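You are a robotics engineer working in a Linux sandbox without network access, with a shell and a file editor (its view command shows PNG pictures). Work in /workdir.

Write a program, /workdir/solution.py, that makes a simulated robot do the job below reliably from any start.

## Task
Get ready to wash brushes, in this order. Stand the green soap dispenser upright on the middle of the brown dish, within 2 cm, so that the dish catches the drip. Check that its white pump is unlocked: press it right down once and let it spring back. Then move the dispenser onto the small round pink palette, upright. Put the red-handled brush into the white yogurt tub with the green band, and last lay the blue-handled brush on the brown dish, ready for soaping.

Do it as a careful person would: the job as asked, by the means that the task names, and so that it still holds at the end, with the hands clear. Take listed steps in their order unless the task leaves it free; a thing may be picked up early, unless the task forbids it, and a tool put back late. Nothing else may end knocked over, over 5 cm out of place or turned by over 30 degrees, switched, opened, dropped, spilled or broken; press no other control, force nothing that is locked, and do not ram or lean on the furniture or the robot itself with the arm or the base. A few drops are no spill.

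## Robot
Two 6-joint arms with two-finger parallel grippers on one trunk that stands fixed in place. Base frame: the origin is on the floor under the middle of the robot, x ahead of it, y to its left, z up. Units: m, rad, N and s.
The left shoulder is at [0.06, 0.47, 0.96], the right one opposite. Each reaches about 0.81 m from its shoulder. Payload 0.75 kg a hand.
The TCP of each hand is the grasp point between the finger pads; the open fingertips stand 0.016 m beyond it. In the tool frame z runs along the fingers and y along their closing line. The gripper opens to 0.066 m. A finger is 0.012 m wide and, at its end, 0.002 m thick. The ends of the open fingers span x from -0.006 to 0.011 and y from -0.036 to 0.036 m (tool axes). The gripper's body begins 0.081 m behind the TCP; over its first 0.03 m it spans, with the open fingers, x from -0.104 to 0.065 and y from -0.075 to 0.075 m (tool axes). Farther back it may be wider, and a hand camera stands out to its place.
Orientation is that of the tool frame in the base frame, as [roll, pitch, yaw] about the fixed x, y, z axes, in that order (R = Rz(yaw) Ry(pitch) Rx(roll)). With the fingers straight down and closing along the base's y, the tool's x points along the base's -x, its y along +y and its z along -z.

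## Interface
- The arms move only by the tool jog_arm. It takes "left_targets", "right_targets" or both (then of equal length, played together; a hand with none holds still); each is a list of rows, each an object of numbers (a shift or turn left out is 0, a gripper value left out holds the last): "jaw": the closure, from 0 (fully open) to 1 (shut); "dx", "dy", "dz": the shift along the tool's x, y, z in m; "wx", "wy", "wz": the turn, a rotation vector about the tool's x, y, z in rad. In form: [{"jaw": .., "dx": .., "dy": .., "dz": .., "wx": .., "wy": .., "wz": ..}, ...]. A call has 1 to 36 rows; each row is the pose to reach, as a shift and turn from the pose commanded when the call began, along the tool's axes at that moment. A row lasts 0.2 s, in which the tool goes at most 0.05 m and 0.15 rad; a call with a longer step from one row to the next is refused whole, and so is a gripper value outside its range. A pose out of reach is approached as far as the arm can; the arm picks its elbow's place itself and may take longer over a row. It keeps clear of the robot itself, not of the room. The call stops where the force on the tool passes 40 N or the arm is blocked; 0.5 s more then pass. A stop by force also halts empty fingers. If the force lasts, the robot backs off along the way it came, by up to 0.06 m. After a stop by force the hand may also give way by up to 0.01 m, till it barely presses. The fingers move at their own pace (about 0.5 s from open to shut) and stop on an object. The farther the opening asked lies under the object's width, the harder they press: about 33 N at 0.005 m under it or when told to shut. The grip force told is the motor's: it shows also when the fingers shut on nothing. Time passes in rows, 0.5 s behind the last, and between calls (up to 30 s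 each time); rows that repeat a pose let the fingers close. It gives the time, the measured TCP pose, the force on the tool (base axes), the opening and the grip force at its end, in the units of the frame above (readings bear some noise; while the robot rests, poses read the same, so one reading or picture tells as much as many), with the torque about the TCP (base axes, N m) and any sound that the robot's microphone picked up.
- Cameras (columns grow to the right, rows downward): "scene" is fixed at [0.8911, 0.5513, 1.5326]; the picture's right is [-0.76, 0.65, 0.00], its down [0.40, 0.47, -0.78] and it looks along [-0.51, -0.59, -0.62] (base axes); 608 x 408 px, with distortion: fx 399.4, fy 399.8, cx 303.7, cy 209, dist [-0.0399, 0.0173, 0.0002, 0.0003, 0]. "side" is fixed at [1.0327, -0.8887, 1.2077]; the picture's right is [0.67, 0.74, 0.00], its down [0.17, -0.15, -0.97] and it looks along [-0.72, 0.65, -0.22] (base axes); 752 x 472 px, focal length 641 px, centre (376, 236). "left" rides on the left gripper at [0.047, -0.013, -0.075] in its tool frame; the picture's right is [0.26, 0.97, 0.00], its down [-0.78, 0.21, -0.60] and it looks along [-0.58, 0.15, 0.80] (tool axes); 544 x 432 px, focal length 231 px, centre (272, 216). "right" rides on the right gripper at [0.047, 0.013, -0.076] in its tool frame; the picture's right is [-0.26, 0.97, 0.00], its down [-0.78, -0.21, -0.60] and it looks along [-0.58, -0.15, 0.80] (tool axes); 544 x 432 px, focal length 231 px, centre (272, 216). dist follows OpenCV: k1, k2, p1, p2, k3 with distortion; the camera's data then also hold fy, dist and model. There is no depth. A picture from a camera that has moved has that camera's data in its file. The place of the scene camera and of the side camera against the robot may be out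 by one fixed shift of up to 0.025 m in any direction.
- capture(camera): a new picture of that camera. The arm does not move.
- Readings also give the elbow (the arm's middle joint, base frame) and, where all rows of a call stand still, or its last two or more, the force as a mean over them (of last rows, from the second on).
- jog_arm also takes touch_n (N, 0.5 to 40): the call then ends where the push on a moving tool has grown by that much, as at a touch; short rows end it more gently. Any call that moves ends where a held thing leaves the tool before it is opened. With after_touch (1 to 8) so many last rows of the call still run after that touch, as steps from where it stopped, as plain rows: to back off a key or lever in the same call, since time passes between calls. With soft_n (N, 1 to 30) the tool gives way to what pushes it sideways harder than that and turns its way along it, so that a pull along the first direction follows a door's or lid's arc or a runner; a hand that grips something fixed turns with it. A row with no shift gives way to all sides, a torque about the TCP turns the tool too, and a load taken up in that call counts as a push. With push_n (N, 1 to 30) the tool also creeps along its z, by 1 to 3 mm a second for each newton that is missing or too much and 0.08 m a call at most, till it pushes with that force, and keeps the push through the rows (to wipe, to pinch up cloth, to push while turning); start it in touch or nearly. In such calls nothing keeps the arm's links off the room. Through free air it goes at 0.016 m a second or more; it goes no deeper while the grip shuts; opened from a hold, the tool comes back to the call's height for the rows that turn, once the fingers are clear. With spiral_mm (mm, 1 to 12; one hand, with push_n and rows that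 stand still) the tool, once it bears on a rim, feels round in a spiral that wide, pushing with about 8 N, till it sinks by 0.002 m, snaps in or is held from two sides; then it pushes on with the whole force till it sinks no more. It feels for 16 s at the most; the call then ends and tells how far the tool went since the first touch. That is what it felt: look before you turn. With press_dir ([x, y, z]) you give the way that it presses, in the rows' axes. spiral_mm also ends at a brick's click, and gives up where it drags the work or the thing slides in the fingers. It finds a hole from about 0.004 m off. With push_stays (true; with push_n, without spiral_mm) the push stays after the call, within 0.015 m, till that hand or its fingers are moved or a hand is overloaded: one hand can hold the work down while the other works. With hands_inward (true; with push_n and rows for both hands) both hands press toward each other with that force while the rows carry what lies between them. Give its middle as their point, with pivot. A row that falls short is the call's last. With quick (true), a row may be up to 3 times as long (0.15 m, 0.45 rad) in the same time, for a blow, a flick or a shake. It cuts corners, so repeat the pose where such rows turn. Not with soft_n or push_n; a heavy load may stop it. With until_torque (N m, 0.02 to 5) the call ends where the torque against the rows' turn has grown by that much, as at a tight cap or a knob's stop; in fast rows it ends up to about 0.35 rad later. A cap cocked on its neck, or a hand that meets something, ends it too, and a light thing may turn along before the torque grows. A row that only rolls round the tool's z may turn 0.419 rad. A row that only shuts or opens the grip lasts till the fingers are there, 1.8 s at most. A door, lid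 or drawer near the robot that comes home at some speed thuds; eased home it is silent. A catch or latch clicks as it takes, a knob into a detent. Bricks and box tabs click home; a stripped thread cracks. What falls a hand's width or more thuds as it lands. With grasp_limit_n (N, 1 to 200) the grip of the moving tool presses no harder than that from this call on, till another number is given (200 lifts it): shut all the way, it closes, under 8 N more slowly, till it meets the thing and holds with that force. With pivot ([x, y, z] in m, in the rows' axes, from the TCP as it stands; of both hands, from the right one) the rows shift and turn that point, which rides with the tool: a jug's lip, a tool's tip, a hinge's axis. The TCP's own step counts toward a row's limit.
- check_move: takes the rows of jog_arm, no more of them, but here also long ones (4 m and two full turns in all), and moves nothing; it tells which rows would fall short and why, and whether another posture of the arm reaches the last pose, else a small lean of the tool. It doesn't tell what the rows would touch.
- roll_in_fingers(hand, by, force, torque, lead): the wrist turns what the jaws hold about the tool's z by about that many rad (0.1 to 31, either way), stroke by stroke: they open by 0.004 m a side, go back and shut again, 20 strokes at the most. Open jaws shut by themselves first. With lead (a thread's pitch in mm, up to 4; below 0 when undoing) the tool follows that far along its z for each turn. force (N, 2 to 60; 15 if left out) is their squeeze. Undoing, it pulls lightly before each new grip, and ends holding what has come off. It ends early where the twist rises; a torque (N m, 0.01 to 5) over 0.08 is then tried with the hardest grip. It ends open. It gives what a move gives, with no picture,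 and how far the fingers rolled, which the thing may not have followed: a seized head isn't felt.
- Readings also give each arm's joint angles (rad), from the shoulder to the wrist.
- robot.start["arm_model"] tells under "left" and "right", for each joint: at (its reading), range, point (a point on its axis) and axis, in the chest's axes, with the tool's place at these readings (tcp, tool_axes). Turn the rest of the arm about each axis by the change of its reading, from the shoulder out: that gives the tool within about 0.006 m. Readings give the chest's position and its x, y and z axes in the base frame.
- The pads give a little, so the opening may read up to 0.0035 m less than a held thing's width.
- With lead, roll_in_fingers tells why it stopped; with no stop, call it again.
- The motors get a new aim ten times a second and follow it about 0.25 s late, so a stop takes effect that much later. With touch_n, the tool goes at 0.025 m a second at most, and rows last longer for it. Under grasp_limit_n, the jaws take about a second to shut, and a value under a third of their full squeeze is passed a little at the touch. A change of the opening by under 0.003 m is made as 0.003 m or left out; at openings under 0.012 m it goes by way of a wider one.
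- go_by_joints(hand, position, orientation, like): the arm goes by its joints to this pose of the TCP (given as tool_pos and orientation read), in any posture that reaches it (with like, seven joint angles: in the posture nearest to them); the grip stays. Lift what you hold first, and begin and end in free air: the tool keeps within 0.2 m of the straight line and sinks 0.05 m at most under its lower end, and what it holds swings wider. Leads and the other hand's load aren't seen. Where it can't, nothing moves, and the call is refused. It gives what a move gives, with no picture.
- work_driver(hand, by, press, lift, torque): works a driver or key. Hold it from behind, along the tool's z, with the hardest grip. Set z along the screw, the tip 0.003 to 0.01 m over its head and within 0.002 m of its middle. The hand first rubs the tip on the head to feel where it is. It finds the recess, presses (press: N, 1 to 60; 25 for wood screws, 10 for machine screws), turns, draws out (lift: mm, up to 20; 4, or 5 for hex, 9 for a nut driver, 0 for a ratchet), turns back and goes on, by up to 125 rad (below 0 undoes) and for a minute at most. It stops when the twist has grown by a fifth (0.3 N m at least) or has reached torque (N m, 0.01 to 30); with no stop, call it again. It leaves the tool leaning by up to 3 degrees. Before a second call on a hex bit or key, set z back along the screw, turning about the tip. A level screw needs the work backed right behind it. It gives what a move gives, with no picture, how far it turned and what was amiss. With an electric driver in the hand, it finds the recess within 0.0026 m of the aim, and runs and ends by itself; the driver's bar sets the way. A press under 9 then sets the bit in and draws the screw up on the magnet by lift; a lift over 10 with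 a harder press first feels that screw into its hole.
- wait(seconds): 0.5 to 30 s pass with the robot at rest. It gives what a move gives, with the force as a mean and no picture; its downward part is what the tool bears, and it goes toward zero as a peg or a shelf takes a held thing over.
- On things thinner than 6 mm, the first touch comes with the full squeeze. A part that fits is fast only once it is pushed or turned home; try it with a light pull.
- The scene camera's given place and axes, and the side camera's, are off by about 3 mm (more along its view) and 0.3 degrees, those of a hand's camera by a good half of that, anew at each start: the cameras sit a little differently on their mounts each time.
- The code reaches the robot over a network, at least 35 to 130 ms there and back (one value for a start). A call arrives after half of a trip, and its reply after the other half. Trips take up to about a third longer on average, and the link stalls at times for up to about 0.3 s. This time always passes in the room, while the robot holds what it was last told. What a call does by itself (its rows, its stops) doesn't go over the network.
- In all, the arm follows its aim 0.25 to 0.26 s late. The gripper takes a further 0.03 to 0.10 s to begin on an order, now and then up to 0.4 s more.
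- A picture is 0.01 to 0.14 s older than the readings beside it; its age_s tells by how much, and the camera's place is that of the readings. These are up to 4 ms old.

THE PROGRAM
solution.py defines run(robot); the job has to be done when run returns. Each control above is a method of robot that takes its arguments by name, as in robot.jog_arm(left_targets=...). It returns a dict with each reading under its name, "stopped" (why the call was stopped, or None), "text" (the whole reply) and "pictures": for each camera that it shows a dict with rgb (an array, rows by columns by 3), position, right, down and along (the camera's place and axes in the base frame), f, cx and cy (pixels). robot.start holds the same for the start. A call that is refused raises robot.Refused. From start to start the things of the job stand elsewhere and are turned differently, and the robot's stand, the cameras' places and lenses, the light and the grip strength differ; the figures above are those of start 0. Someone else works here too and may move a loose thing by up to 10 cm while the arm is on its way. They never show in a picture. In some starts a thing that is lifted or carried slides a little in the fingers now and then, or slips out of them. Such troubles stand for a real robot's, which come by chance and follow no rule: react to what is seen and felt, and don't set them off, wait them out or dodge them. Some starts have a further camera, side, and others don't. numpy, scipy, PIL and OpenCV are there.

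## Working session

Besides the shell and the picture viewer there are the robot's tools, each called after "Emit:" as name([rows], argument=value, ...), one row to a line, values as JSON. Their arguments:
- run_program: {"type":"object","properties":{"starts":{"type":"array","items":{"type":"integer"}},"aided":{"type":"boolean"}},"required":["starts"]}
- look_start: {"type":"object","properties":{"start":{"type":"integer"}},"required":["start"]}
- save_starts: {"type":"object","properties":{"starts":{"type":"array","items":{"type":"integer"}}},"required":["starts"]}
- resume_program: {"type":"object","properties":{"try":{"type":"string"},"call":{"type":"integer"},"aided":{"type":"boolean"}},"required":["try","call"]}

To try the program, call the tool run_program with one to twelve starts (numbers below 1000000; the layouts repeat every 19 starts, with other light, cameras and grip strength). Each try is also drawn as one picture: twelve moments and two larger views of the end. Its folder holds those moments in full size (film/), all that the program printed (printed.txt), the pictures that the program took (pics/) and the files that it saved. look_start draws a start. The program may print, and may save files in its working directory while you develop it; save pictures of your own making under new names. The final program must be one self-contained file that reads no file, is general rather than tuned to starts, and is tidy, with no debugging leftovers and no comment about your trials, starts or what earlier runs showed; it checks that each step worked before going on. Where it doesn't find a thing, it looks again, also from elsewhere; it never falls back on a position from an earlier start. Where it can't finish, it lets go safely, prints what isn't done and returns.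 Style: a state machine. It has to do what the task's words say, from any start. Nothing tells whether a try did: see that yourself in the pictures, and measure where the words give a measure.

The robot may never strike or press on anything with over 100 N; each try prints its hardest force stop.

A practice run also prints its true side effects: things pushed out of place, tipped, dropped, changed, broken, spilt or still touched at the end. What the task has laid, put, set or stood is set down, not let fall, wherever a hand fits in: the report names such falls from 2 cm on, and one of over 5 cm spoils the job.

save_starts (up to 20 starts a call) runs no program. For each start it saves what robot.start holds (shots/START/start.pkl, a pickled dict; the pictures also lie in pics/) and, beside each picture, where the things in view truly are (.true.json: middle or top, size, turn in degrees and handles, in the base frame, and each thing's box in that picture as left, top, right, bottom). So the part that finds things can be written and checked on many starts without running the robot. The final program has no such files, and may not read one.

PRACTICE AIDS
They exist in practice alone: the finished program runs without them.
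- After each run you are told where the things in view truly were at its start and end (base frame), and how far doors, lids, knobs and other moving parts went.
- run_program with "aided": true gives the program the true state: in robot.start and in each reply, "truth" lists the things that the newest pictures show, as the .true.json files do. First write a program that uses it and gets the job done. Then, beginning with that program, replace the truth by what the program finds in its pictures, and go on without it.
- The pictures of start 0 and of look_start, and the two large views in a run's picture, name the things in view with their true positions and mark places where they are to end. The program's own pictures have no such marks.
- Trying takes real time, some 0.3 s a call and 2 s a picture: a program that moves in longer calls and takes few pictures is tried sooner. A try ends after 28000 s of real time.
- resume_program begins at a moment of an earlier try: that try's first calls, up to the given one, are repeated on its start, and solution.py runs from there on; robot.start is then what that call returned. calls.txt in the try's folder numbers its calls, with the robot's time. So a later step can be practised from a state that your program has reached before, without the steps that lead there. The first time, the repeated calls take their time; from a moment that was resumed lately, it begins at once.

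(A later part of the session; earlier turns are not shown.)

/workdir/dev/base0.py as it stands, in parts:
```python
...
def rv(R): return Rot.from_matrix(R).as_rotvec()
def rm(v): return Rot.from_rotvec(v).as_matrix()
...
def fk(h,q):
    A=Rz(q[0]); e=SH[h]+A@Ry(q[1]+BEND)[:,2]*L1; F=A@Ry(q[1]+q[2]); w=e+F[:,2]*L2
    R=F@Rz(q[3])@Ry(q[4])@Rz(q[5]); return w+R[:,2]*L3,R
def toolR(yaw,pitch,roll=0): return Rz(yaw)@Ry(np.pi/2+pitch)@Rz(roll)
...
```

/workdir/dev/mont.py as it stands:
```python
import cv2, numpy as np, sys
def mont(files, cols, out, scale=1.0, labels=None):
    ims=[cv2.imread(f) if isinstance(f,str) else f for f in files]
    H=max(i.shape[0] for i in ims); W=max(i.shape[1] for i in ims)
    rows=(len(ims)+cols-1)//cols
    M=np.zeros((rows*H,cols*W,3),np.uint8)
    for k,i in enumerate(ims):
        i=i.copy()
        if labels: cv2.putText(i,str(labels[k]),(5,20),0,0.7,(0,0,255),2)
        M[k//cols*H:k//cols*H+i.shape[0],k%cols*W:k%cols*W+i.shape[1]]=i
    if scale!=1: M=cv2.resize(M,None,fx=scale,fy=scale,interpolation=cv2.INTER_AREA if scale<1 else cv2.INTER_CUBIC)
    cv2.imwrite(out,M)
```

```bash
cd /workdir; ls runs runs/*19; cut -c1-175 runs/*_start19/printed.txt | head -40
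```

```text
runs:
003_start0
004_start0
004_start19
004_start38

runs/004_start19:
calls.txt
film
film.png
log.pkl
pics
printed.txt
solution.py
/workdir/runs/004_start19
right 0 t 2.8 err mm [-3.7 -2.  -2.5] deg [-0.7  0.7 -0.1] cmd-meas [3.7 2.  2.5] F [-9.1, -4.6, -6.5] q [0.386, -0.175, 0.0, 1.644, -0.01, 1.602, 0.037]
right 1 t 3.6 err mm [0.2 1.  0. ] deg [-0.4 -0.3  0. ] cmd-meas [3.5 1.  2.5] F [-9.3, -3.5, -6.8] q [0.389, -0.171, 0.0, 1.63, -0.012, 1.593, 0.038]
right 2 t 4.4 err mm [1.2 0.8 0.7] deg [ 0.1 -0.2  0.1] cmd-meas [2.3 0.2 1.8] F [-9.2, -1.5, -6.6] q [0.384, -0.169, 0.0, 1.627, -0.003, 1.593, 0.031]
right 0 t 6.2 err mm [-0.1 -3.5 -3.4] deg [-0.2  0.7 -0.1] cmd-meas [2.4 3.7 5.2] F [-11.4, -8.5, -6.0] q [0.607, 0.223, 0.0, 1.244, -0.019, 1.426, 0.087]
right 1 t 7.0 err mm [ 0.7  1.2 -0.3] deg [0.2 0.  0.3] cmd-meas [1.7 2.5 5.5] F [-13.3, -9.6, -6.7] q [0.616, 0.229, 0.0, 1.23, -0.021, 1.422, 0.087]
right 2 t 7.8 err mm [2.3 1.6 0.3] deg [-0.1 -0.6 -0.2] cmd-meas [-0.6  0.9  5.2] F [0.7, -0.6, 2.0] q [0.62, 0.229, 0.0, 1.229, -0.033, 1.417, 0.098]
right 0 t 9.5 err mm [ 0.8  2.1 -2.9] deg [-0.6  0.6  0.5] cmd-meas [-1.4 -1.2  8.1] F [10.8, 7.1, 2.8] q [0.51, -0.194, 0.0, 2.084, -0.115, 0.75, 0.215]
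right 1 t 10.3 err mm [-0.3 -1.6 -0.8] deg [ 0.1  0.3 -0.1] cmd-meas [-1.1  0.4  8.9] F [10.9, 6.7, 2.6] q [0.499, -0.211, 0.0, 2.096, -0.108, 0.744, 0.211]
right 2 t 11.0 err mm [-0.5 -1.3 -0.3] deg [-0.2 -0.  -0.2] cmd-meas [-0.6  1.7  9.2] F [8.7, 3.6, 0.7] q [0.504, -0.211, 0.0, 2.098, -0.122, 0.744, 0.227]
right 0 t 12.5 err mm [ 0.3 -0.1 11.3] deg [ 1.  -1.7  0.4] cmd-meas [-0.9  1.8 -2.1] F [1.6, -0.7, 4.3] q [0.688, -0.122, 0.0, 2.243, -1.004, 0.562, 1.442]
right 1 t 13.3 err mm [-0.2 -0.1 -0.1] deg [-0.3 -0.7 -0. ] cmd-meas [-0.7  1.9 -2. ] F [1.3, -1.1, 4.6] q [0.695, -0.091, 0.0, 2.244, -1.018, 0.574, 1.463]
right 2 t 14.1 err mm [-2.6 -0.8 -4.2] deg [-0.6  0.6  0.1] cmd-meas [1.9 2.7 2.2] F [-9.2, -6.3, -0.4] q [0.691, -0.089, 0.0, 2.244, -0.979, 0.572, 1.424]
right 0 t 15.1 err mm [2.6 1.  4.5] deg [ 0.7  0.1 -0.2] cmd-meas [-0.7  1.7 -2.3] F [0.7, 1.1, 4.7] q [0.646, 0.072, 0.0, 2.253, -1.632, 0.511, 2.061]
right 1 t 15.9 err mm [ 1.1  0.2 -0.9] deg [-0.2 -0.2  0.1] cmd-meas [-1.8  1.5 -1.4] F [2.7, -0.1, 5.1] q [0.651, 0.084, 0.0, 2.267, -1.677, 0.524, 2.1]
right 2 t 16.7 err mm [-0.1 -0.9 -2.8] deg [-0.2 -0.   0.1] cmd-meas [-1.7  2.4  1.4] F [3.4, 1.4, 2.6] q [0.651, 0.084, 0.0, 2.272, -1.679, 0.525, 2.105]
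right 0 t 18.6 err mm [-3.2 -3.5 -6.5] deg [-0.8  0.2 -0. ] cmd-meas [1.5 5.9 7.9] F [-9.9, -8.8, -1.6] q [0.693, 0.311, 0.0, 1.712, -0.185, 0.353, 0.227]
right 1 t 19.4 err mm [0.1 1.7 0.8] deg [-0.1  0.6 -0.3] cmd-meas [1.4 4.2 7.1] F [-11.0, -10.1, -1.1] q [0.695, 0.318, 0.0, 1.676, -0.159, 0.38, 0.213]
right 2 t 20.1 err mm [ 0.4  2.8 -0.2] deg [ 0.1 -0.2  0.4] cmd-meas [1.  1.4 7.3] F [4.3, 4.2, 3.7] q [0.695, 0.318, 0.0, 1.684, -0.157, 0.354, 0.201]
right 0 t 21.2 err mm [-0.2 -4.4  8.5] deg [-0.3  1.2 -0.2] cmd-meas [ 1.2  5.8 -1.2] F [-0.5, 1.9, 3.9] q [0.695, 0.398, 0.0, 1.724, -0.686, 0.106, 0.74]
right 1 t 22.1 err mm [ 1.7 -0.2  0.7] deg [ 0.3 -0.  -0.2] cmd-meas [-0.5  6.  -1.9] F [0.1, -0.1, 2.0] q [0.7, 0.422, 0.0, 1.73, -1.18, 0.079, 1.234]
right 2 t 23.0 err mm [ 0.7  0.  -1.2] deg [-0.1 -0.2  0.2] cmd-meas [-1.2  6.  -0.7] F [0.9, 0.4, 1.4] q [0.702, 0.424, 0.0, 1.733, -1.244, 0.079, 1.29]
right 0 t 24.7 err mm [-2.3 -1.  -5.2] deg [-1.4 -0.2  1.1] cmd-meas [1.1 7.  4.5] F [-8.9, -13.5, 1.9] q [0.976, 0.607, 0.0, 1.422, -1.15, 0.77, 1.595]
right 1 t 25.5 err mm [-0.5  0.7 -0.7] deg [-0.1 -0.  -0.4] cmd-meas [1.6 6.3 5.2] F [-8.9, -13.8, 1.3] q [0.976, 0.613, 0.0, 1.398, -1.129, 0.785, 1.602]
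right 2 t 26.2 err mm [-0.5  2.3 -0.2] deg [ 0.3  0.  -0.3] cmd-meas [2.1 4.  5.4] F [2.6, 5.0, 1.7] q [0.976, 0.613, 0.0, 1.395, -1.127, 0.78, 1.602]
right 0 t 28.7 err mm [ 1.6  0.5 -4.7] deg [-0.4  2.  -1.1] cmd-meas [ 0.5  3.5 10.1] F [7.9, 8.5, -3.1] q [0.742, 0.223, 0.0, 1.702, 0.035, 0.897, -0.038]
right 1 t 29.5 err mm [ 0.7 -1.5 -0.2] deg [-0.3  0.7  0.2] cmd-meas [-0.2  5.  10.3] F [12.7, 11.0, 1.1] q [0.744, 0.202, 0.0, 1.721, 0.026, 0.881, -0.059]
right 2 t 30.3 err mm [ 0.4 -0.3  0.2] deg [ 0.1 -0.2  0.2] cmd-meas [-0.6  5.3 10.1] F [12.0, 10.6, 0.1] q [0.749, 0.197, 0.0, 1.731, 0.017, 0.862, -0.049]
right 0 t 31.5 err mm [-1.5 -0.4 10.4] deg [ 1.  -1.7 -0.1] cmd-meas [ 0.9  5.7 -0.3] F [-11.4, -12.9, -3.0] q [0.833, 0.501, 0.0, 1.183, -0.01, 1.424, 0.051]
right 1 t 32.5 err mm [-1.1  1.2 -0.2] deg [-0.3  0.1 -0.1] cmd-meas [ 2.   4.5 -0.1] F [-13.2, -14.4, -3.1] q [0.833, 0.541, 0.0, 1.152, -0.003, 1.454, 0.049]
right 2 t 33.3 err mm [0.2 0.5 0. ] deg [0.  0.4 0. ] cmd-meas [ 1.8  4.  -0.1] F [0.2, 0.9, 3.6] q [0.826, 0.545, 0.0, 1.148, 0.007, 1.454, 0.038]
right 0 t 36.8 err mm [ 1.  -2.  -0.3] deg [-3.4 -0.6  0.6] cmd-meas [0.8 6.  0.2] F [-13.1, -16.0, -4.5] q [0.843, 0.565, 0.0, 1.114, -0.047, 1.501, 1.621]
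right 1 t 37.6 err mm [-0.4  1.3 -9.7] deg [-1.6  0.4 -0.4] cmd-meas [1.2 4.7 9.9] F [10.1, 12.5, 2.7] q [0.834, 0.565, 0.0, 1.145, -0.01, 1.457, 1.627]
right 2 t 38.4 err mm [-0.4  1.  -5.6] deg [-0.2  0.8  0.1] cmd-meas [ 1.6  3.7 15.5] F [15.3, 16.6, 2.3] q [0.826, 0.552, 0.0, 1.154, 0.009, 1.447, 1.609]
right 0 t 41.8 err mm [-0.3 -0.3 15.2] deg [ 0.5  5.2 -0.6] cmd-meas [1.9 4.  0.3] F [-14.8, -14.3, -6.1] q [0.799, 0.576, 0.0, 1.044, 0.07, 1.578, 0.023]
right 1 t 42.6 err mm [  1.4  -1.4 -15.5] deg [-1.2  1.6  0.6] cmd-meas [ 0.5  5.4 15.8] F [17.0, 16.4, 0.8] q [0.822, 0.574, 0.0, 1.15, 0.007, 1.454, 0.024]
right 2 t 43.4 err mm [ 0.4  1.2 -0.4] deg [ 0.1 -0.6  0.2] cmd-meas [ 0.1  4.2 16.2] F [15.9, 16.0, 3.2] q [0.833, 0.536, 0.0, 1.162, -0.007, 1.436, 0.044]
right 0 t 46.9 err mm [-1.3 -0.1 16.8] deg [ 0.8  4.6 -0.4] cmd-meas [ 1.4  4.3 -0.6] F [-14.7, -15.1, -5.2] q [0.803, 0.564, 0.0, 1.058, 0.068, 1.564, -1.55]
right 1 t 47.6 err mm [  0.5  -0.7 -11.7] deg [-1.   1.4  0.2] cmd-meas [ 0.9  5.  11.1] F [13.5, 14.8, 1.2] q [0.824, 0.567, 0.0, 1.148, 0.005, 1.456, -1.538]
right 2 t 48.4 err mm [ 0.9  0.7 -5. ] deg [-0.5  0.1  0.3] cmd-meas [ 0.   4.3 16.1] F [15.5, 16.4, 1.5] q [0.829, 0.55, 0.0, 1.154, -0.003, 1.445, -1.532]
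```

```bash
cd /workdir; sed -n 31,39p runs/004_start0/printed.txt | cut -c1-100; cd dev; python3 -c "
import pickle
from mont import *
L=pickle.load(open('../runs/004_start19/log.pkl','rb'))
keys=set(L[1][2])
for n,k,r in L:
    if n=='jog_arm':
        x={a:r[a] for a in r if a not in keys}
        if x: print(r['t'],x)
        if 41<r['t']<42: print(r['text'])
ims=[r['pictures'][k['camera']]['rgb'][...,::-1] for n,k,r in L if n=='capture']
sel=[0,1,2,3,4,5,6,8,14,15,16,17,18,22,23]
mont([ims[i] for i in sel],5,'../view/a.png',labels=sel,scale=.7)
"
```

```text
right 2 t 36.3 err mm [ 0.6  2.1 -0.6] deg [-0.2  0.1  0.1] cmd-meas [ 1.6  4.  -0.5] F [5.4, 5.5, 5
right 0 t 39.9 err mm [-1.2 -2.7 -0.7] deg [-3.2 -0.8  0.2] cmd-meas [2.8 6.7 0.2] F [-12.5, -15.3, 
right 1 t 40.8 err mm [ 0.6  1.5 -0.9] deg [-0.6  0.2 -0.6] cmd-meas [2.2 5.2 1.1] F [3.9, 4.3, 3.6]
right 2 t 41.7 err mm [-0.4  0.8 -8.4] deg [-0.7  0.3 -0.1] cmd-meas [2.6 4.4 9.5] F [10.5, 11.8, 2.
right 0 t 45.3 err mm [-0.1 -0.4  9.8] deg [-0.   4.4 -0.2] cmd-meas [ 2.7  4.8 -0.3] F [-9.7, -9.1,
right 1 t 46.1 err mm [  0.9  -1.4 -15.7] deg [-1.2  2.   0.4] cmd-meas [ 1.8  6.2 15.4] F [16.8, 16
right 2 t 47.1 err mm [ 0.9  1.  -0.1] deg [-0.1 -0.4  0. ] cmd-meas [ 0.9  5.2 15.5] F [15.3, 16.6,
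right 0 t 50.7 err mm [-1.9  1.  16.1] deg [ 1.1  4.8 -0.3] cmd-meas [ 2.8  4.2 -0.6] F [-8.3, -7.4,
right 1 t 51.5 err mm [  0.5  -1.3 -11.9] deg [-0.8  1.6  0.3] cmd-meas [ 2.3  5.5 11.3] F [14.3, 14
21.2 {'right hand out of reach, approached as far as the arm can': "row 2 (row 2: the arm can't take that pose from this posture; short by 0.005 m and 0.017 rad)"}
t: 41.8
left_tool_pos: [0.2713, 0.1044, 1.1235]
left_orientation: [3.129, -0.007, -3.14]
left_ft_force: [0.1, 0.5, -0.4]
left_wrist_torque: [0.0, -0.05, 0.03]
left_grip_width: 0.066
left_grasp_force: 0.1
left_joint angles: [1.047, 0.276, 0.0, 0.988, 0.0, 1.892, 1.047]
left_elbow: [0.13, 0.3502, 1.232]
right_tool_pos: [0.3997, -0.1003, 0.9652]
right_orientation: [3.072, -0.058, -2.365]
right_ft_force: [-14.8, -14.3, -6.1]
right_wrist_torque: [0.27, -0.22, -0.03]
right_grip_width: 0.066
right_grasp_force: 0.2
right_joint angles: [0.799, 0.576, 0.0, 1.044, 0.07, 1.578, 0.023]
right_elbow: [0.209, -0.317, 1.1788]
right joints allow a turn about the tool's z of: [2.967, -2.967]
chest position: [0.0002, 0.0002, 0.9599]
chest axes: [[1.0, 0.0, 0.0], [0.0, 1.0, 0.0], [0.0, 0.0, 1.0]]
56.1 {"left joints allow a turn about the tool's z of": [3.142, -2.793]}
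56.9 {"left joints allow a turn about the tool's z of": [3.142, -2.793]}
57.8 {"left joints allow a turn about the tool's z of": [3.142, -2.793]}
59.3 {"left joints allow a turn about the tool's z of": [2.967, -2.967]}
60.0 {"left joints allow a turn about the tool's z of": [2.967, -2.967]}
60.8 {"left joints allow a turn about the tool's z of": [2.967, -2.967]}
62.3 {"left joints allow a turn about the tool's z of": [2.967, -2.967]}
63.1 {"left joints allow a turn about the tool's z of": [2.967, -2.967]}
63.9 {"left joints allow a turn about the tool's z of": [2.967, -2.967]}
66.9 {"left joints allow a turn about the tool's z of": [1.571, -4.363]}
67.7 {"left joints allow a turn about the tool's z of": [1.571, -4.363]}
68.5 {"left joints allow a turn about the tool's z of": [1.571, -4.363]}
71.6 {"left joints allow a turn about the tool's z of": [0.175, -5.76]}
72.3 {"left joints allow a turn about the tool's z of": [0.175, -5.76]}
73.1 {"left joints allow a turn about the tool's z of": [0.175, -5.76]}
76.2 {"left joints allow a turn about the tool's z of": [1.571, -4.363]}
77.0 {"left joints allow a turn about the tool's z of": [1.571, -4.363]}
77.8 {"left joints allow a turn about the tool's z of": [1.571, -4.363]}
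80.8 {"left joints allow a turn about the tool's z of": [2.967, -2.967]}
81.6 {"left joints allow a turn about the tool's z of": [2.967, -2.967]}
82.4 {"left joints allow a turn about the tool's z of": [2.967, -2.967]}
85.5 {"left joints allow a turn about the tool's z of": [4.363, -1.571]}
86.2 {"left joints allow a turn about the tool's z of": [4.363, -1.571]}
87.0 {"left joints allow a turn about the tool's z of": [4.363, -1.571]}
90.7 {"left joints allow a turn about the tool's z of": [3.142, -2.967]}
91.6 {"left joints allow a turn about the tool's z of": [2.967, -2.967]}
92.3 {"left joints allow a turn about the tool's z of": [2.967, -2.967]}
94.7 {"left joints allow a turn about the tool's z of": [3.142, -2.967]}
95.5 {"left joints allow a turn about the tool's z of": [3.142, -2.967]}
96.3 {"left joints allow a turn about the tool's z of": [3.142, -2.967]}
98.3 {"left joints allow a turn about the tool's z of": [3.142, -2.793]}
99.1 {"left joints allow a turn about the tool's z of": [3.142, -2.793]}
99.9 {"left joints allow a turn about the tool's z of": [3.142, -2.793]}
```

View /workdir/view/a.png

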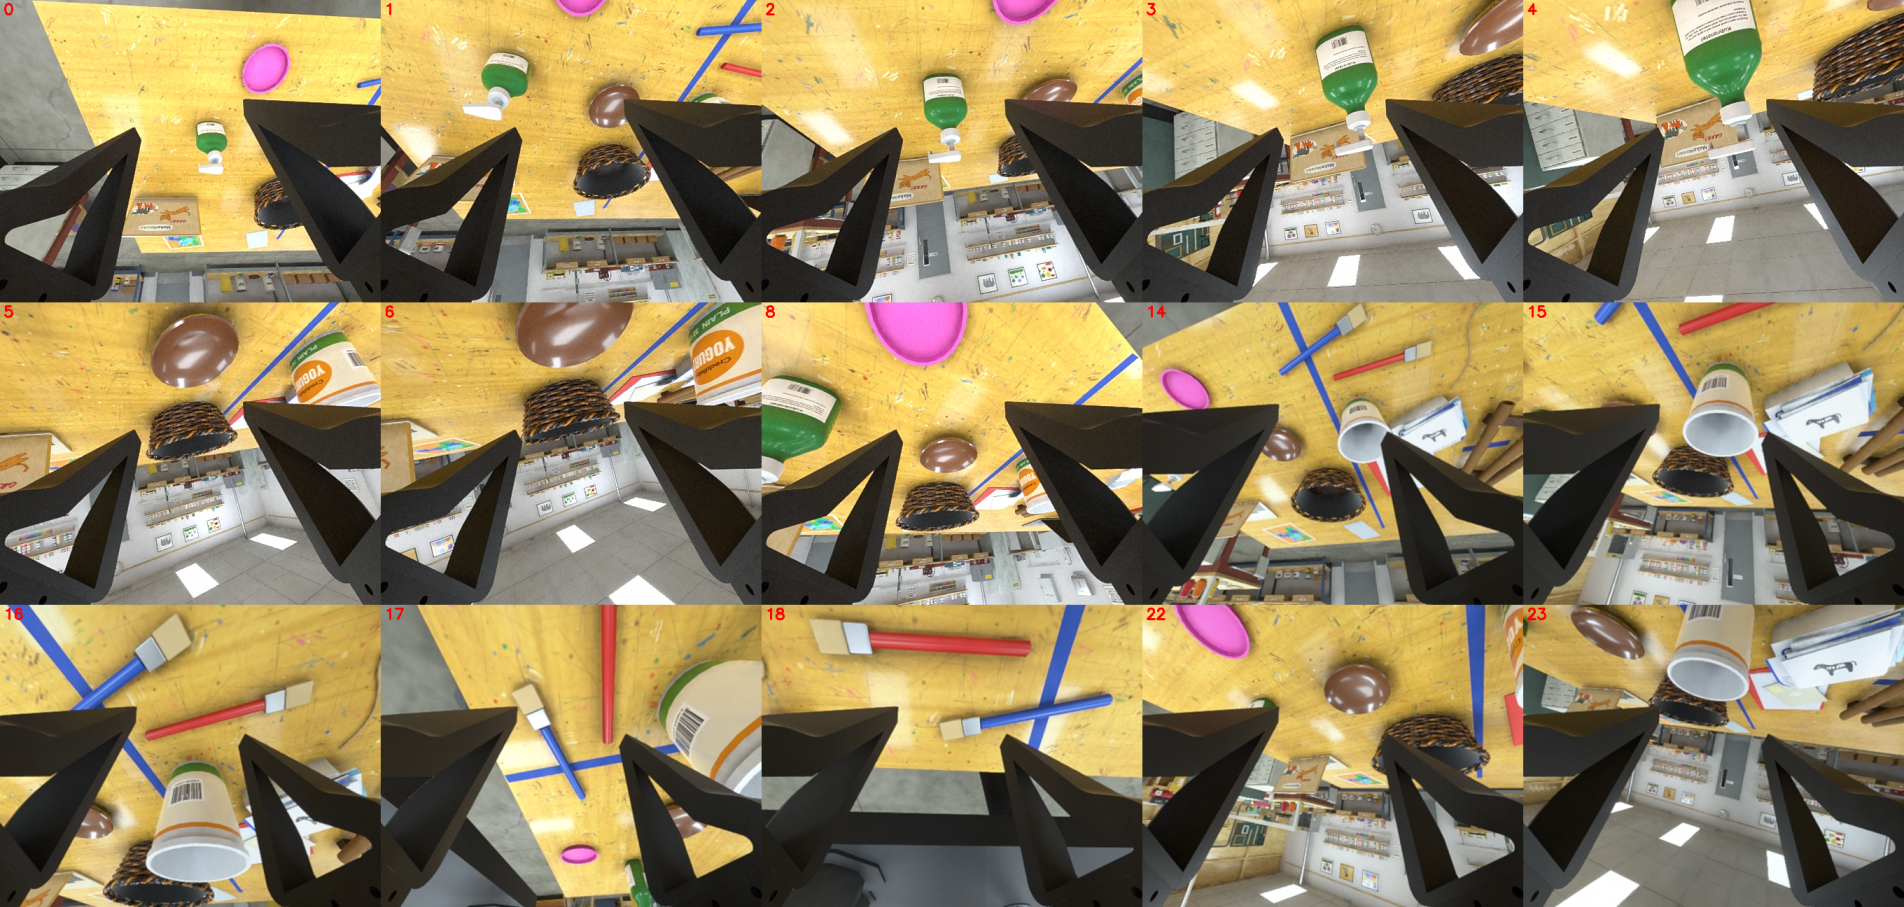

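```bash
cd /workdir/dev; cat > an1.py <<'E'
from base0 import *
from scipy.optimize import least_squares
np.set_printoptions(precision=4,suppress=True,linewidth=170)
def qread(r,h):
    q=np.array(r[h+'_joint angles'])[[0,1,3,4,5,6]]
    return q*np.array([-1,1,1,-1,1,-1]) if h=='left' else q
def jac(h,q):
    p,R=fk(h,q); J=np.zeros((6,6))
    for i in range(6):
        d=q.copy(); d[i]+=1e-6; p2,R2=fk(h,d); J[:3,i]=(p2-p)/1e-6; J[3:,i]=rv(R2@R.T)/1e-6
    return J
def ikn(h,P,Rt,q):
    q=q.copy()
    for i in range(6):
        p,R=fk(h,q); q+=np.linalg.solve(jac(h,q),np.r_[P-p,rv(Rt@R.T)])
    return q
if __name__=='__main__':
  for run in ['004_start0','004_start19','004_start38']:
    L=pickle.load(open(f'../runs/{run}/log.pkl','rb'))
    for h in ['right','left']:
        p=np.array(L[0][2][h+'_tool_pos']); R=toolR(0,np.pi/2)
        E=[];T=[];Q=[];Ji=[];fe=[]
        for n,k,r in L[1:]:
            if n!='jog_arm' or h+'_targets' not in k: continue
            if any('out of reach' in a for a in r): break
            w=k[h+'_targets'][-1]
            p=p+R@np.array([w['dx'],w['dy'],w['dz']]); R=R@rm([w['wx'],w['wy'],w['wz']])
            pm,Rm=np.array(r[h+'_tool_pos']),Rot.from_euler('xyz',r[h+'_orientation']).as_matrix()
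            q=qread(r,h); fe.append(np.r_[fk(h,q)[0]-pm,rv(fk(h,q)[1]@Rm.T)]); q=ikn(h,pm,Rm,q)
            if abs(q[4])<.3: continue
            qc=ikn(h,p,R,q); J=jac(h,q)
            E.append(qc-q); T.append(-J.T@np.r_[r[h+'_ft_force'],r[h+'_wrist_torque']]); Q.append(q); Ji.append(np.linalg.inv(J))
        E,T,Q,Ji=map(np.array,(E,T,Q,Ji))
        def res(x): return (E+Ji@x[:6]-T*x[6:12]).ravel()
        s=least_squares(res,np.zeros(12))
        print(run,h,len(E),'off',s.x[:6],'kp',np.round(1/s.x[6:12],1),'rms',res(s.x).reshape(-1,6).std(0))
        print('    tau max',np.round(T.max(0),2),'min',np.round(T.min(0),2),'fk err',np.abs(fe).max(0))
        if run=='004_start0' and h=='left':
            print(np.round(np.c_[(E+Ji@s.x[:6])*1e3,T][:18],1))
E
python3 an1.py
```

```text
004_start0 right 18 off [-0.0017 -0.0004  0.0014  0.0033  0.0177 -0.0075] kp [ 172.8  252.3  817.1 -164.5 4312.6   46.4] rms [0.0054 0.0083 0.0057 0.01   0.0066 0.0094]
    tau max [1.15 2.35 3.76 0.44 2.08 0.13] min [-0.91 -1.75 -5.12 -0.18 -3.53 -0.1 ] fk err [0.0004 0.0006 0.001  0.0021 0.003  0.0039]
004_start0 left 30 off [-0.0011  0.0014 -0.0002  0.0038  0.0115  0.0017] kp [  278.6 12784.3   683.5 -2015.8 -1086.4    45.7] rms [0.0021 0.0129 0.0057 0.0049 0.0063 0.0055]
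    tau max [0.51 1.96 5.4  0.13 3.11 0.1 ] min [-0.83 -2.94 -5.65 -0.42 -3.87 -0.07] fk err [0.0007 0.0005 0.0008 0.0026 0.0022 0.0026]
[[  3.5   6.5  12.8  -4.8 -10.8   2.5  -0.2   1.2   0.1  -0.2  -0.9   0. ]
 [  0.2   5.7   9.6   1.1  -6.2  -0.    0.3   0.5  -1.4   0.1  -1.4   0.1]
 [ -1.3   3.2   8.1  -0.1  -2.7  -3.7  -0.6   0.2  -1.4  -0.2  -1.2  -0. ]
 [  1.7 -26.1  10.7   1.8 -11.1  -3.7  -0.2   0.1   5.   -0.2   3.1  -0. ]
 [  1.5 -26.9  13.6  -0.1 -11.2  -3.1   0.1   0.6   5.1   0.1   2.9   0. ]
 [  0.3 -24.5   9.2  -0.6  -7.3  -5.9  -0.4   0.5   5.4  -0.1   3.1   0. ]
 [  1.6  19.7  -5.9  -4.    8.5   3.8  -0.1   0.3  -1.6  -0.1  -0.9  -0. ]
 [  4.6  18.1 -11.2  -1.7   3.4   1.2   0.2  -1.3  -5.2  -0.   -2.7   0. ]
 [  2.3  10.7  -5.6   2.4  -1.6  -5.    0.1  -1.   -5.1  -0.1  -2.8  -0. ]
 [  1.8  -4.8   1.3   1.3   1.3   4.1   0.4   0.8   3.3   0.1   1.7  -0. ]
 [ -3.4 -12.4  -4.2   4.5  10.2   0.9  -0.7  -0.7   2.   -0.1   2.    0.1]
 [ -3.  -17.3  -9.8   5.3   7.   -2.6  -0.3  -2.3   0.4  -0.    1.6   0. ]
 [  3.  -17.1  -7.   -0.7   1.7   6.   -0.   -2.9  -3.    0.1  -0.4   0.1]
 [ -3.5 -18.7  -0.4   7.   -5.   -3.5  -0.7  -0.7   2.3  -0.2   1.6   0. ]
 [ -4.1 -20.3   5.6   8.1  -6.9  -6.   -0.3   0.1   4.6  -0.    2.8  -0. ]
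 [  1.2  -0.5  -9.4   0.2   6.7  -9.6   0.5  -1.4  -2.5   0.1  -0.9  -0. ]
 [  4.6  -1.5   3.1  -3.   -0.6  -2.    0.2   1.6   3.7   0.    1.6  -0. ]
 [  5.   -1.4   0.9  -3.4   3.1   3.9   0.    1.2   3.1  -0.1   1.5  -0. ]]
004_start19 right 18 off [-0.0015 -0.0006  0.0028  0.0052  0.0184 -0.0075] kp [ 708.1  849.3  606.1  -83.8 2663.   -47.8] rms [0.004  0.0105 0.0051 0.0099 0.0071 0.0091]
    tau max [0.5  2.2  4.21 0.41 2.22 0.08] min [-0.63 -1.52 -5.25 -0.56 -3.81 -0.13] fk err [0.0005 0.0006 0.0007 0.0024 0.0023 0.0023]
004_start19 left 30 off [-0.0013  0.001   0.0008  0.0021  0.0093  0.0016] kp [ 247.8 1216.4  541.4  195.7 -737.3 -417.9] rms [0.0021 0.0143 0.0041 0.0042 0.0055 0.0055]
    tau max [0.93 2.88 5.39 0.34 3.76 0.05] min [-0.7  -2.97 -6.63 -0.25 -4.05 -0.06] fk err [0.0008 0.0004 0.0007 0.0025 0.0026 0.0025]
004_start38 right 18 off [-0.0003 -0.0025  0.0021 -0.0002  0.0044 -0.0092] kp [ 337.5  461.1  445.  1039.6 -997.2  -33.9] rms [0.0026 0.0133 0.004  0.0073 0.0055 0.0043]
    tau max [0.72 2.28 4.15 0.42 2.62 0.11] min [-0.39 -1.68 -5.25 -0.29 -3.65 -0.12] fk err [0.0005 0.0005 0.0009 0.0022 0.0021 0.0021]
004_start38 left 30 off [-0.0011  0.0015  0.0013  0.0026  0.0101  0.0029] kp [  290.6   744.2   552.2   322.9 -1323.     12.3] rms [0.0018 0.013  0.0042 0.0035 0.0046 0.0046]
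    tau max [0.57 2.65 5.02 0.32 3.4  0.09] min [-0.91 -3.14 -6.08 -0.26 -4.08 -0.11] fk err [0.0007 0.0008 0.0007 0.0025 0.0027 0.0034]
```

```bash
cd /workdir/dev; ls ../runs/004_start0/pics | head -14 | tr '\n' ' '; cat > cam0.py <<'E'
from base0 import *
import json,glob
from scipy.optimize import least_squares
np.set_printoptions(precision=4,suppress=True,linewidth=170)
class Cam:
    def __init__(s,p):
        s.p=np.array(p['position'],float); s.R=Rot.from_matrix(np.column_stack([p['right'],p['down'],p['along']])).as_matrix()
        s.f=np.array([p['f'],p.get('fy',p['f'])]); s.c=np.array([p['cx'],p['cy']])-0.5; s.d=np.array(p.get('dist',[0]*5)); s.rgb=p.get('rgb')
    def moved(s,x):
        import copy; c=copy.copy(s); c.p=s.p+x[:3]; c.R=rm(x[3:6])@s.R; return c
    def proj(s,P):
        q=(P-s.p)@s.R; z=np.maximum(q[...,2],1e-3); x=q[...,0]/z; y=q[...,1]/z; r=np.minimum(x*x+y*y,4); k1,k2,p1,p2,k3=s.d
        g=1+r*(k1+r*(k2+r*k3))
        return np.stack([x*g+2*p1*x*y+p2*(r+2*x*x),y*g+p1*(r+2*y*y)+2*p2*x*y],-1)*s.f+s.c
def circ(c,r,z,n=72):
    a=np.linspace(0,2*np.pi,n,endpoint=False); return np.c_[c[0]+r*np.cos(a),c[1]+r*np.sin(a),np.full(n,z)]
def truth(i,cam=None):
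    T={}
    for f in glob.glob(f'/workdir/shots/{i}/pics/000_{cam or "*"}.true.json'):
        for t in json.load(open(f))['things']: T[t['name']]=t
    return T
def shot(i): return pickle.load(open(f'/workdir/shots/{i}/start.pkl','rb'))
E
cat > an2.py <<'E'
from cam0 import *
for i in range(0,40,2):
  s=shot(i); out=[]
  for cam in ['scene','left']:
    c=Cam(s['pictures'][cam]); T=truth(i,cam)
    def res(x):
        cc=c.moved(x); r=[]
        for n,rings in [('round palette',[(.05,.792),(.047,.78)]),('glazed dish',[(.065,.806),(.03,.78)]),('yogurt tub',[(.054,.908),(.044,.78)])]:
            if n not in T: continue
            uv=cc.proj(np.vstack([circ(T[n]['centre'],a,z) for a,z in rings]))+.5
            r+=list(np.r_[uv.min(0),uv.max(0)]-T[n]['box'])
        return np.r_[r,x[3:]/(.004 if cam=='scene' else .1),x[:3]/(.03 if cam=='scene' else .005)]
    o=least_squares(res,np.zeros(6),loss='cauchy'); out+=[np.round(o.x[:3]*1e3),np.round(np.degrees(o.x[3:]),1),round(o.cost,1)]
  print(i,*out,s['pictures']['scene'].get('model'),s['pictures']['scene'].get('dist'))
E
python3 an2.py
```

```text
000_left.json 000_left.png 000_right.json 000_right.png 000_scene.json 000_scene.png 000_side.json 000_side.png 004_right.json 004_right.png 009_right.json 009_right.png 014_right.json 014_right.png 0 [-4. 11. -7.] [-0. -0.  0.] 2.8 [-1.  3. -0.] [-2.2 -0.7 -1. ] 5.2 radial [-0.0399  0.0173  0.0002  0.0003  0.    ]
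2 [-13.  -4.  -9.] [-0.   0.  -0.1] 2.1 [-0.  1. -1.] [ 0.3  1.1 -1.2] 9.6 radial [-0.0399  0.0173  0.0002  0.0003  0.    ]Traceback (most recent call last):
  File "/workdir/dev/an2.py", line 13, in <module>
    o=least_squares(res,np.zeros(6),loss='cauchy'); out+=[np.round(o.x[:3]*1e3),np.round(np.degrees(o.x[3:]),1),round(o.cost,1)]
    return func(*args, **kwargs)
    vector_fun = VectorFunction(
        fun_wrapped,
    ...<6 lines>...
        workers=workers
    )
    self._update_fun()
    ~~~~~~~~~~~~~~~~^^
    self.f = self.fun_wrapped(xp_copy(self.x))
             ~~~~~~~~~~~~~~~~^^^^^^^^^^^^^^^^^
    return np.atleast_1d(self.fun(x))
                         ~~~~~~~~^^^
    return self.f(x, *self.args, **self.kwargs)
           ~~~~~~^^^^^^^^^^^^^^^^^^^^^^^^^^^^^^
  File "/workdir/dev/an2.py", line 11, in res
    r+=list(np.r_[uv.min(0),uv.max(0)]-T[n]['box'])
                                       ~~~~^^^^^^^
KeyError: 'box'
```

```bash
cd /workdir/dev; sed -i "s/if n not in T: continue/if 'box' not in T.get(n,{}): continue/; s/range(0,40,2)/range(0,40,3)/" an2.py; python3 an2.py
```

```text
0 [-4. 11. -7.] [-0. -0.  0.] 2.8 [-1.  3. -0.] [-2.2 -0.7 -1. ] 5.2 radial [-0.0399  0.0173  0.0002  0.0003  0.    ]
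3 [ 4. 13. -1.] [-0.  0. -0.] 2.0 [-2.  4.  1.] [-1.7  1.8  0.9] 7.1 radial [-0.0399  0.0173  0.0002  0.0003  0.    ]
6 [  3.  12. -10.] [-0.   0.  -0.1] 4.9 [ 1.  1. -1.] [ 1.3 -1.5  0.4] 8.1 radial [-0.0399  0.0173  0.0002  0.0003  0.    ]
9 [-11.  -9. -14.] [-0.  0.  0.] 1.7 [1. 3. 2.] [-1.6 -2.1  3. ] 22.8 radial [-0.0399  0.0173  0.0002  0.0003  0.    ]
12 [13. -6. -5.] [-0.  -0.1  0.1] 2.1 [ 1.  0. -7.] [ 2.  -1.6  1.4] 9.2 radial [-0.0399  0.0173  0.0002  0.0003  0.    ]
15 [15.  5. -9.] [-0.   0.1  0. ] 2.9 [-0. -2. -0.] [-0.2 -0.5 -1.2] 6.2 radial [-0.0399  0.0173  0.0002  0.0003  0.    ]
18 [13.  5. -9.] [-0.  0. -0.] 1.6 [ 4.  1. -2.] [1.6 1.  1. ] 1.8 radial [-0.0399  0.0173  0.0002  0.0003  0.    ]
21 [-13.  -8. -14.] [-0. -0. -0.] 2.6 [ 1.  1. -5.] [-0.1  1.1 -1.4] 8.5 radial [-0.0399  0.0173  0.0002  0.0003  0.    ]
24 [ 7.  4. -7.] [-0.  0. -0.] 2.3 [ 1.  1. -8.] [ 1.5 -2.5 -0.2] 5.0 radial [-0.0399  0.0173  0.0002  0.0003  0.    ]
27 [ 18.   7. -18.] [ 0.  -0.   0.1] 2.4 [ 2. -2. -7.] [ 1.6 -2.4  3.2] 2.5 radial [-0.0399  0.0173  0.0002  0.0003  0.    ]
30 [-21.  -7. -16.] [0. 0. 0.] 3.5 [-0. 15.  1.] [-1.7 -0.7  0. ] 15.1 radial [-0.0399  0.0173  0.0002  0.0003  0.    ]
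33 [12.  6. -0.] [-0.  0. -0.] 1.1 [ 3.  0. -6.] [ 2.5 -2.1 -1.4] 8.4 radial [-0.0399  0.0173  0.0002  0.0003  0.    ]
36 [-2. -1. -5.] [-0. -0.  0.] 1.8 [-1.  0.  3.] [-4.2 -5.  -0.2] 16.0 radial [-0.0399  0.0173  0.0002  0.0003  0.    ]
39 [ 3.  5. -8.] [-0. -0.  0.] 2.1 [-5.  2.  3.] [-0.9  0.1 -0.1] 12.6 radial [-0.0399  0.0173  0.0002  0.0003  0.    ]
```

```bash
cd /workdir/dev; cat > tmap.py <<'E'
from cam0 import *
RES=.0015; X0,X1,Y0,Y1=.25,1.15,-.65,.75; TZ=.78
GX,GY=np.meshgrid(np.arange(X0,X1,RES),np.arange(Y0,Y1,RES),indexing='ij'); G=np.dstack([GX,GY,np.full_like(GX,TZ)]).astype(np.float32)
def wood(rgb):
    m=cv2.medianBlur(rgb,5).astype(np.float32); r,g,b=m[...,0],m[...,1],m[...,2]
    w=((r>110)&(g>.68*r)&(g<1.03*r)&(b<.8*g)).astype(np.uint8)
    w=cv2.morphologyEx(w,cv2.MORPH_CLOSE,np.ones((5,5),np.uint8))
    return cv2.erode(w,np.ones((5,5),np.uint8))
def ortho(c,maxfoot=.007):
    uv=c.proj(G).astype(np.float32); d=G-c.p; z=d@c.R[:,2]; dist=np.linalg.norm(d,axis=2)
    foot=z*z/dist/c.f[0]*dist/(c.p[2]-TZ)
    m=(cv2.remap(wood(c.rgb),uv[...,0],uv[...,1],cv2.INTER_NEAREST)>0)&(z>.02)&(foot<maxfoot)
    m=cv2.erode(m.astype(np.uint8),np.ones((3,3),np.uint8)).astype(np.float32)
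    im=np.log(cv2.remap(cv2.GaussianBlur(c.rgb.astype(np.float32),(0,0),.6),uv[...,0],uv[...,1],cv2.INTER_LINEAR,borderMode=cv2.BORDER_REPLICATE)+40)
    bl=lambda s: cv2.GaussianBlur(im*m[...,None],(0,0),s)/(cv2.GaussianBlur(m,(0,0),s)[...,None]+1e-4)
    return (bl(.8)-bl(4))*m[...,None],m,foot
def match(c,M,MM,S=20,H=18):
    F,m,foot=ortho(c); P=[];U=[];Q=[]
    cov=cv2.blur(m,(2*H+1,)*2)*cv2.blur(MM,(2*H+1,)*2)
    for i in range(H+S,m.shape[0]-H-S,H):
        for j in range(H+S,m.shape[1]-H-S,H):
            if cov[i,j]<.6: continue
            r=cv2.matchTemplate(M[i-H-S:i+H+S+1,j-H-S:j+H+S+1],F[i-H:i+H+1,j-H:j+H+1],cv2.TM_CCORR_NORMED)
            a,b=np.unravel_index(r.argmax(),r.shape)
            if r[a,b]<.4 or a in (0,2*S) or b in (0,2*S): continue
            da=.5*(r[a-1,b]-r[a+1,b])/(r[a-1,b]+r[a+1,b]-2*r[a,b]-1e-9); db=.5*(r[a,b-1]-r[a,b+1])/(r[a,b-1]+r[a,b+1]-2*r[a,b]-1e-9)
            U.append(c.proj(G[i,j])); P.append(G[i,j]+[(a+da-S)*RES,(b+db-S)*RES,0]); Q.append(r[a,b])
    return np.array(P),np.array(U),np.array(Q)
def locate(c0,M,MM,x=None,Ss=(22,6,3),sig=(.03,.1)):
    x=np.zeros(6) if x is None else x.copy()
    for S in Ss:
        P,U,Q=match(c0.moved(x),M,MM,S)
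        if len(P)<6: return x,0,9
        for fs in (8,2,.7):
            o=least_squares(lambda x:np.r_[(c0.moved(x).proj(P)-U).ravel(),x[:3]/sig[0],x[3:]/sig[1]],x,loss='cauchy',f_scale=fs); x=o.x
    e=np.linalg.norm(o.fun[:-6].reshape(-1,2),axis=1)
    return x,int((e<1.5).sum()),float(np.median(e))
def boxfit(c,T):
    def res(x):
        cc=c.moved(x); r=[]
        for n,rings in [('round palette',[(.05,.792),(.047,.78)]),('glazed dish',[(.065,.806),(.03,.78)]),('yogurt tub',[(.054,.908),(.044,.78)])]:
            if 'box' not in T.get(n,{}): continue
            uv=cc.proj(np.vstack([circ(T[n]['centre'],a,z) for a,z in rings]))+.5
            r+=list(np.r_[uv.min(0),uv.max(0)]-T[n]['box'])
        return np.r_[r,x[3:]/.004,x[:3]/.03]
    return least_squares(res,np.zeros(6),loss='cauchy').x
if __name__=='__main__':
    ids=[13,3,8,2,0,6,9,14,22,28,32,34,1,10,12,16,4,20,27,31,25,15]
    C=[Cam(shot(i)['pictures']['scene']) for i in ids]; XB=[boxfit(c,truth(i,'scene')) for c,i in zip(C,ids)]; X=[x.copy() for x in XB]
    def build(k):
        A=0;W=0
        for c,x in list(zip(C,X))[:k]:
            F,m,foot=ortho(c.moved(x)); w=(m/foot**3).astype(np.float32); A=A+F*w[...,None]; W=W+w
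        return (A/(W[...,None]+1e-3)).astype(np.float32),(W>0).astype(np.float32)
    for k,n in [(1,6),(6,len(C)),(len(C),len(C))]:
        M,MM=build(k)
        for j in range(n):
            X[j],a,e=locate(C[j],M,MM,X[j],Ss=(6,3),sig=(.03,.004))
            if k>6: print(ids[j],np.round(X[j][:3]*1e3),np.round(np.degrees(X[j][3:]),2),a,round(e,2))
    M,MM=build(len(C)); pickle.dump((M,MM,dict(zip(ids,X))),open('map0.pkl','wb'))
    cv2.imwrite('../view/a.png',np.clip(128+M[...,::-1]*900,0,255))
E
time python3 tmap.py
```

```text
13 [-14.   7.  -8.] [-0.    0.05 -0.08] 273 0.26
3 [ 5. 21. -9.] [-0.47  0.31  0.4 ] 487 0.44
8 [-13.   3. -14.] [ 0.11 -0.27 -0.04] 290 0.28
2 [-14.  -3. -11.] [-0.15  0.   -0.02] 49 0.28
0 [ -4.  17. -13.] [-0.42  0.06  0.2 ] 349 0.45
6 [ 8. 19. -4.] [-0.33 -0.08  0.12] 345 0.19
9 [  4.  -3. -18.] [-0.37  0.73 -0.07] 536 0.47
14 [-10.  12. -10.] [-0.06 -0.01 -0.01] 75 0.35
22 [-13.  14.  -5.] [-0.02 -0.26  0.29] 415 0.2
28 [-5. 18. -8.] [-0.26 -0.04  0.54] 325 0.17
32 [-15. -10. -14.] [-0.26 -0.29 -0.02] 296 0.24
34 [ -6.   0. -17.] [-0.75  0.55  0.22] 453 0.32
1 [-17.  11.   2.] [-0.3  -0.27  0.06] 412 0.18
10 [ 7. 12. -8.] [-0.06  0.15  0.09] 178 0.2
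12 [14. -6. -8.] [-0.03  0.03 -0.06] 78 0.35
16 [14. -3. -2.] [ 0.36 -0.38 -0.33] 274 0.23
4 [ 10.  -1. -19.] [ 0.84 -0.15 -0.01] 617 0.45
20 [-11.  13.   3.] [-0.61 -0.08  0.43] 324 0.18
27 [ 11.   4. -18.] [ 0.15 -0.52  0.17] 373 0.27
31 [-11.  -5.  -7.] [ 0.5  -0.02 -0.01] 183 0.35
25 [  0. -10.   8.] [ 0.29 -0.45  0.27] 362 0.2
15 [ 17.  10. -14.] [-0.32  0.29  0.29] 423 0.33[ WARN:0@50.087] global loadsave.cpp:1063 imwrite_ Unsupported depth image for selected encoder is fallbacked to CV_8U.

real	0m50.328s
user	0m48.988s
sys	0m1.642s
```

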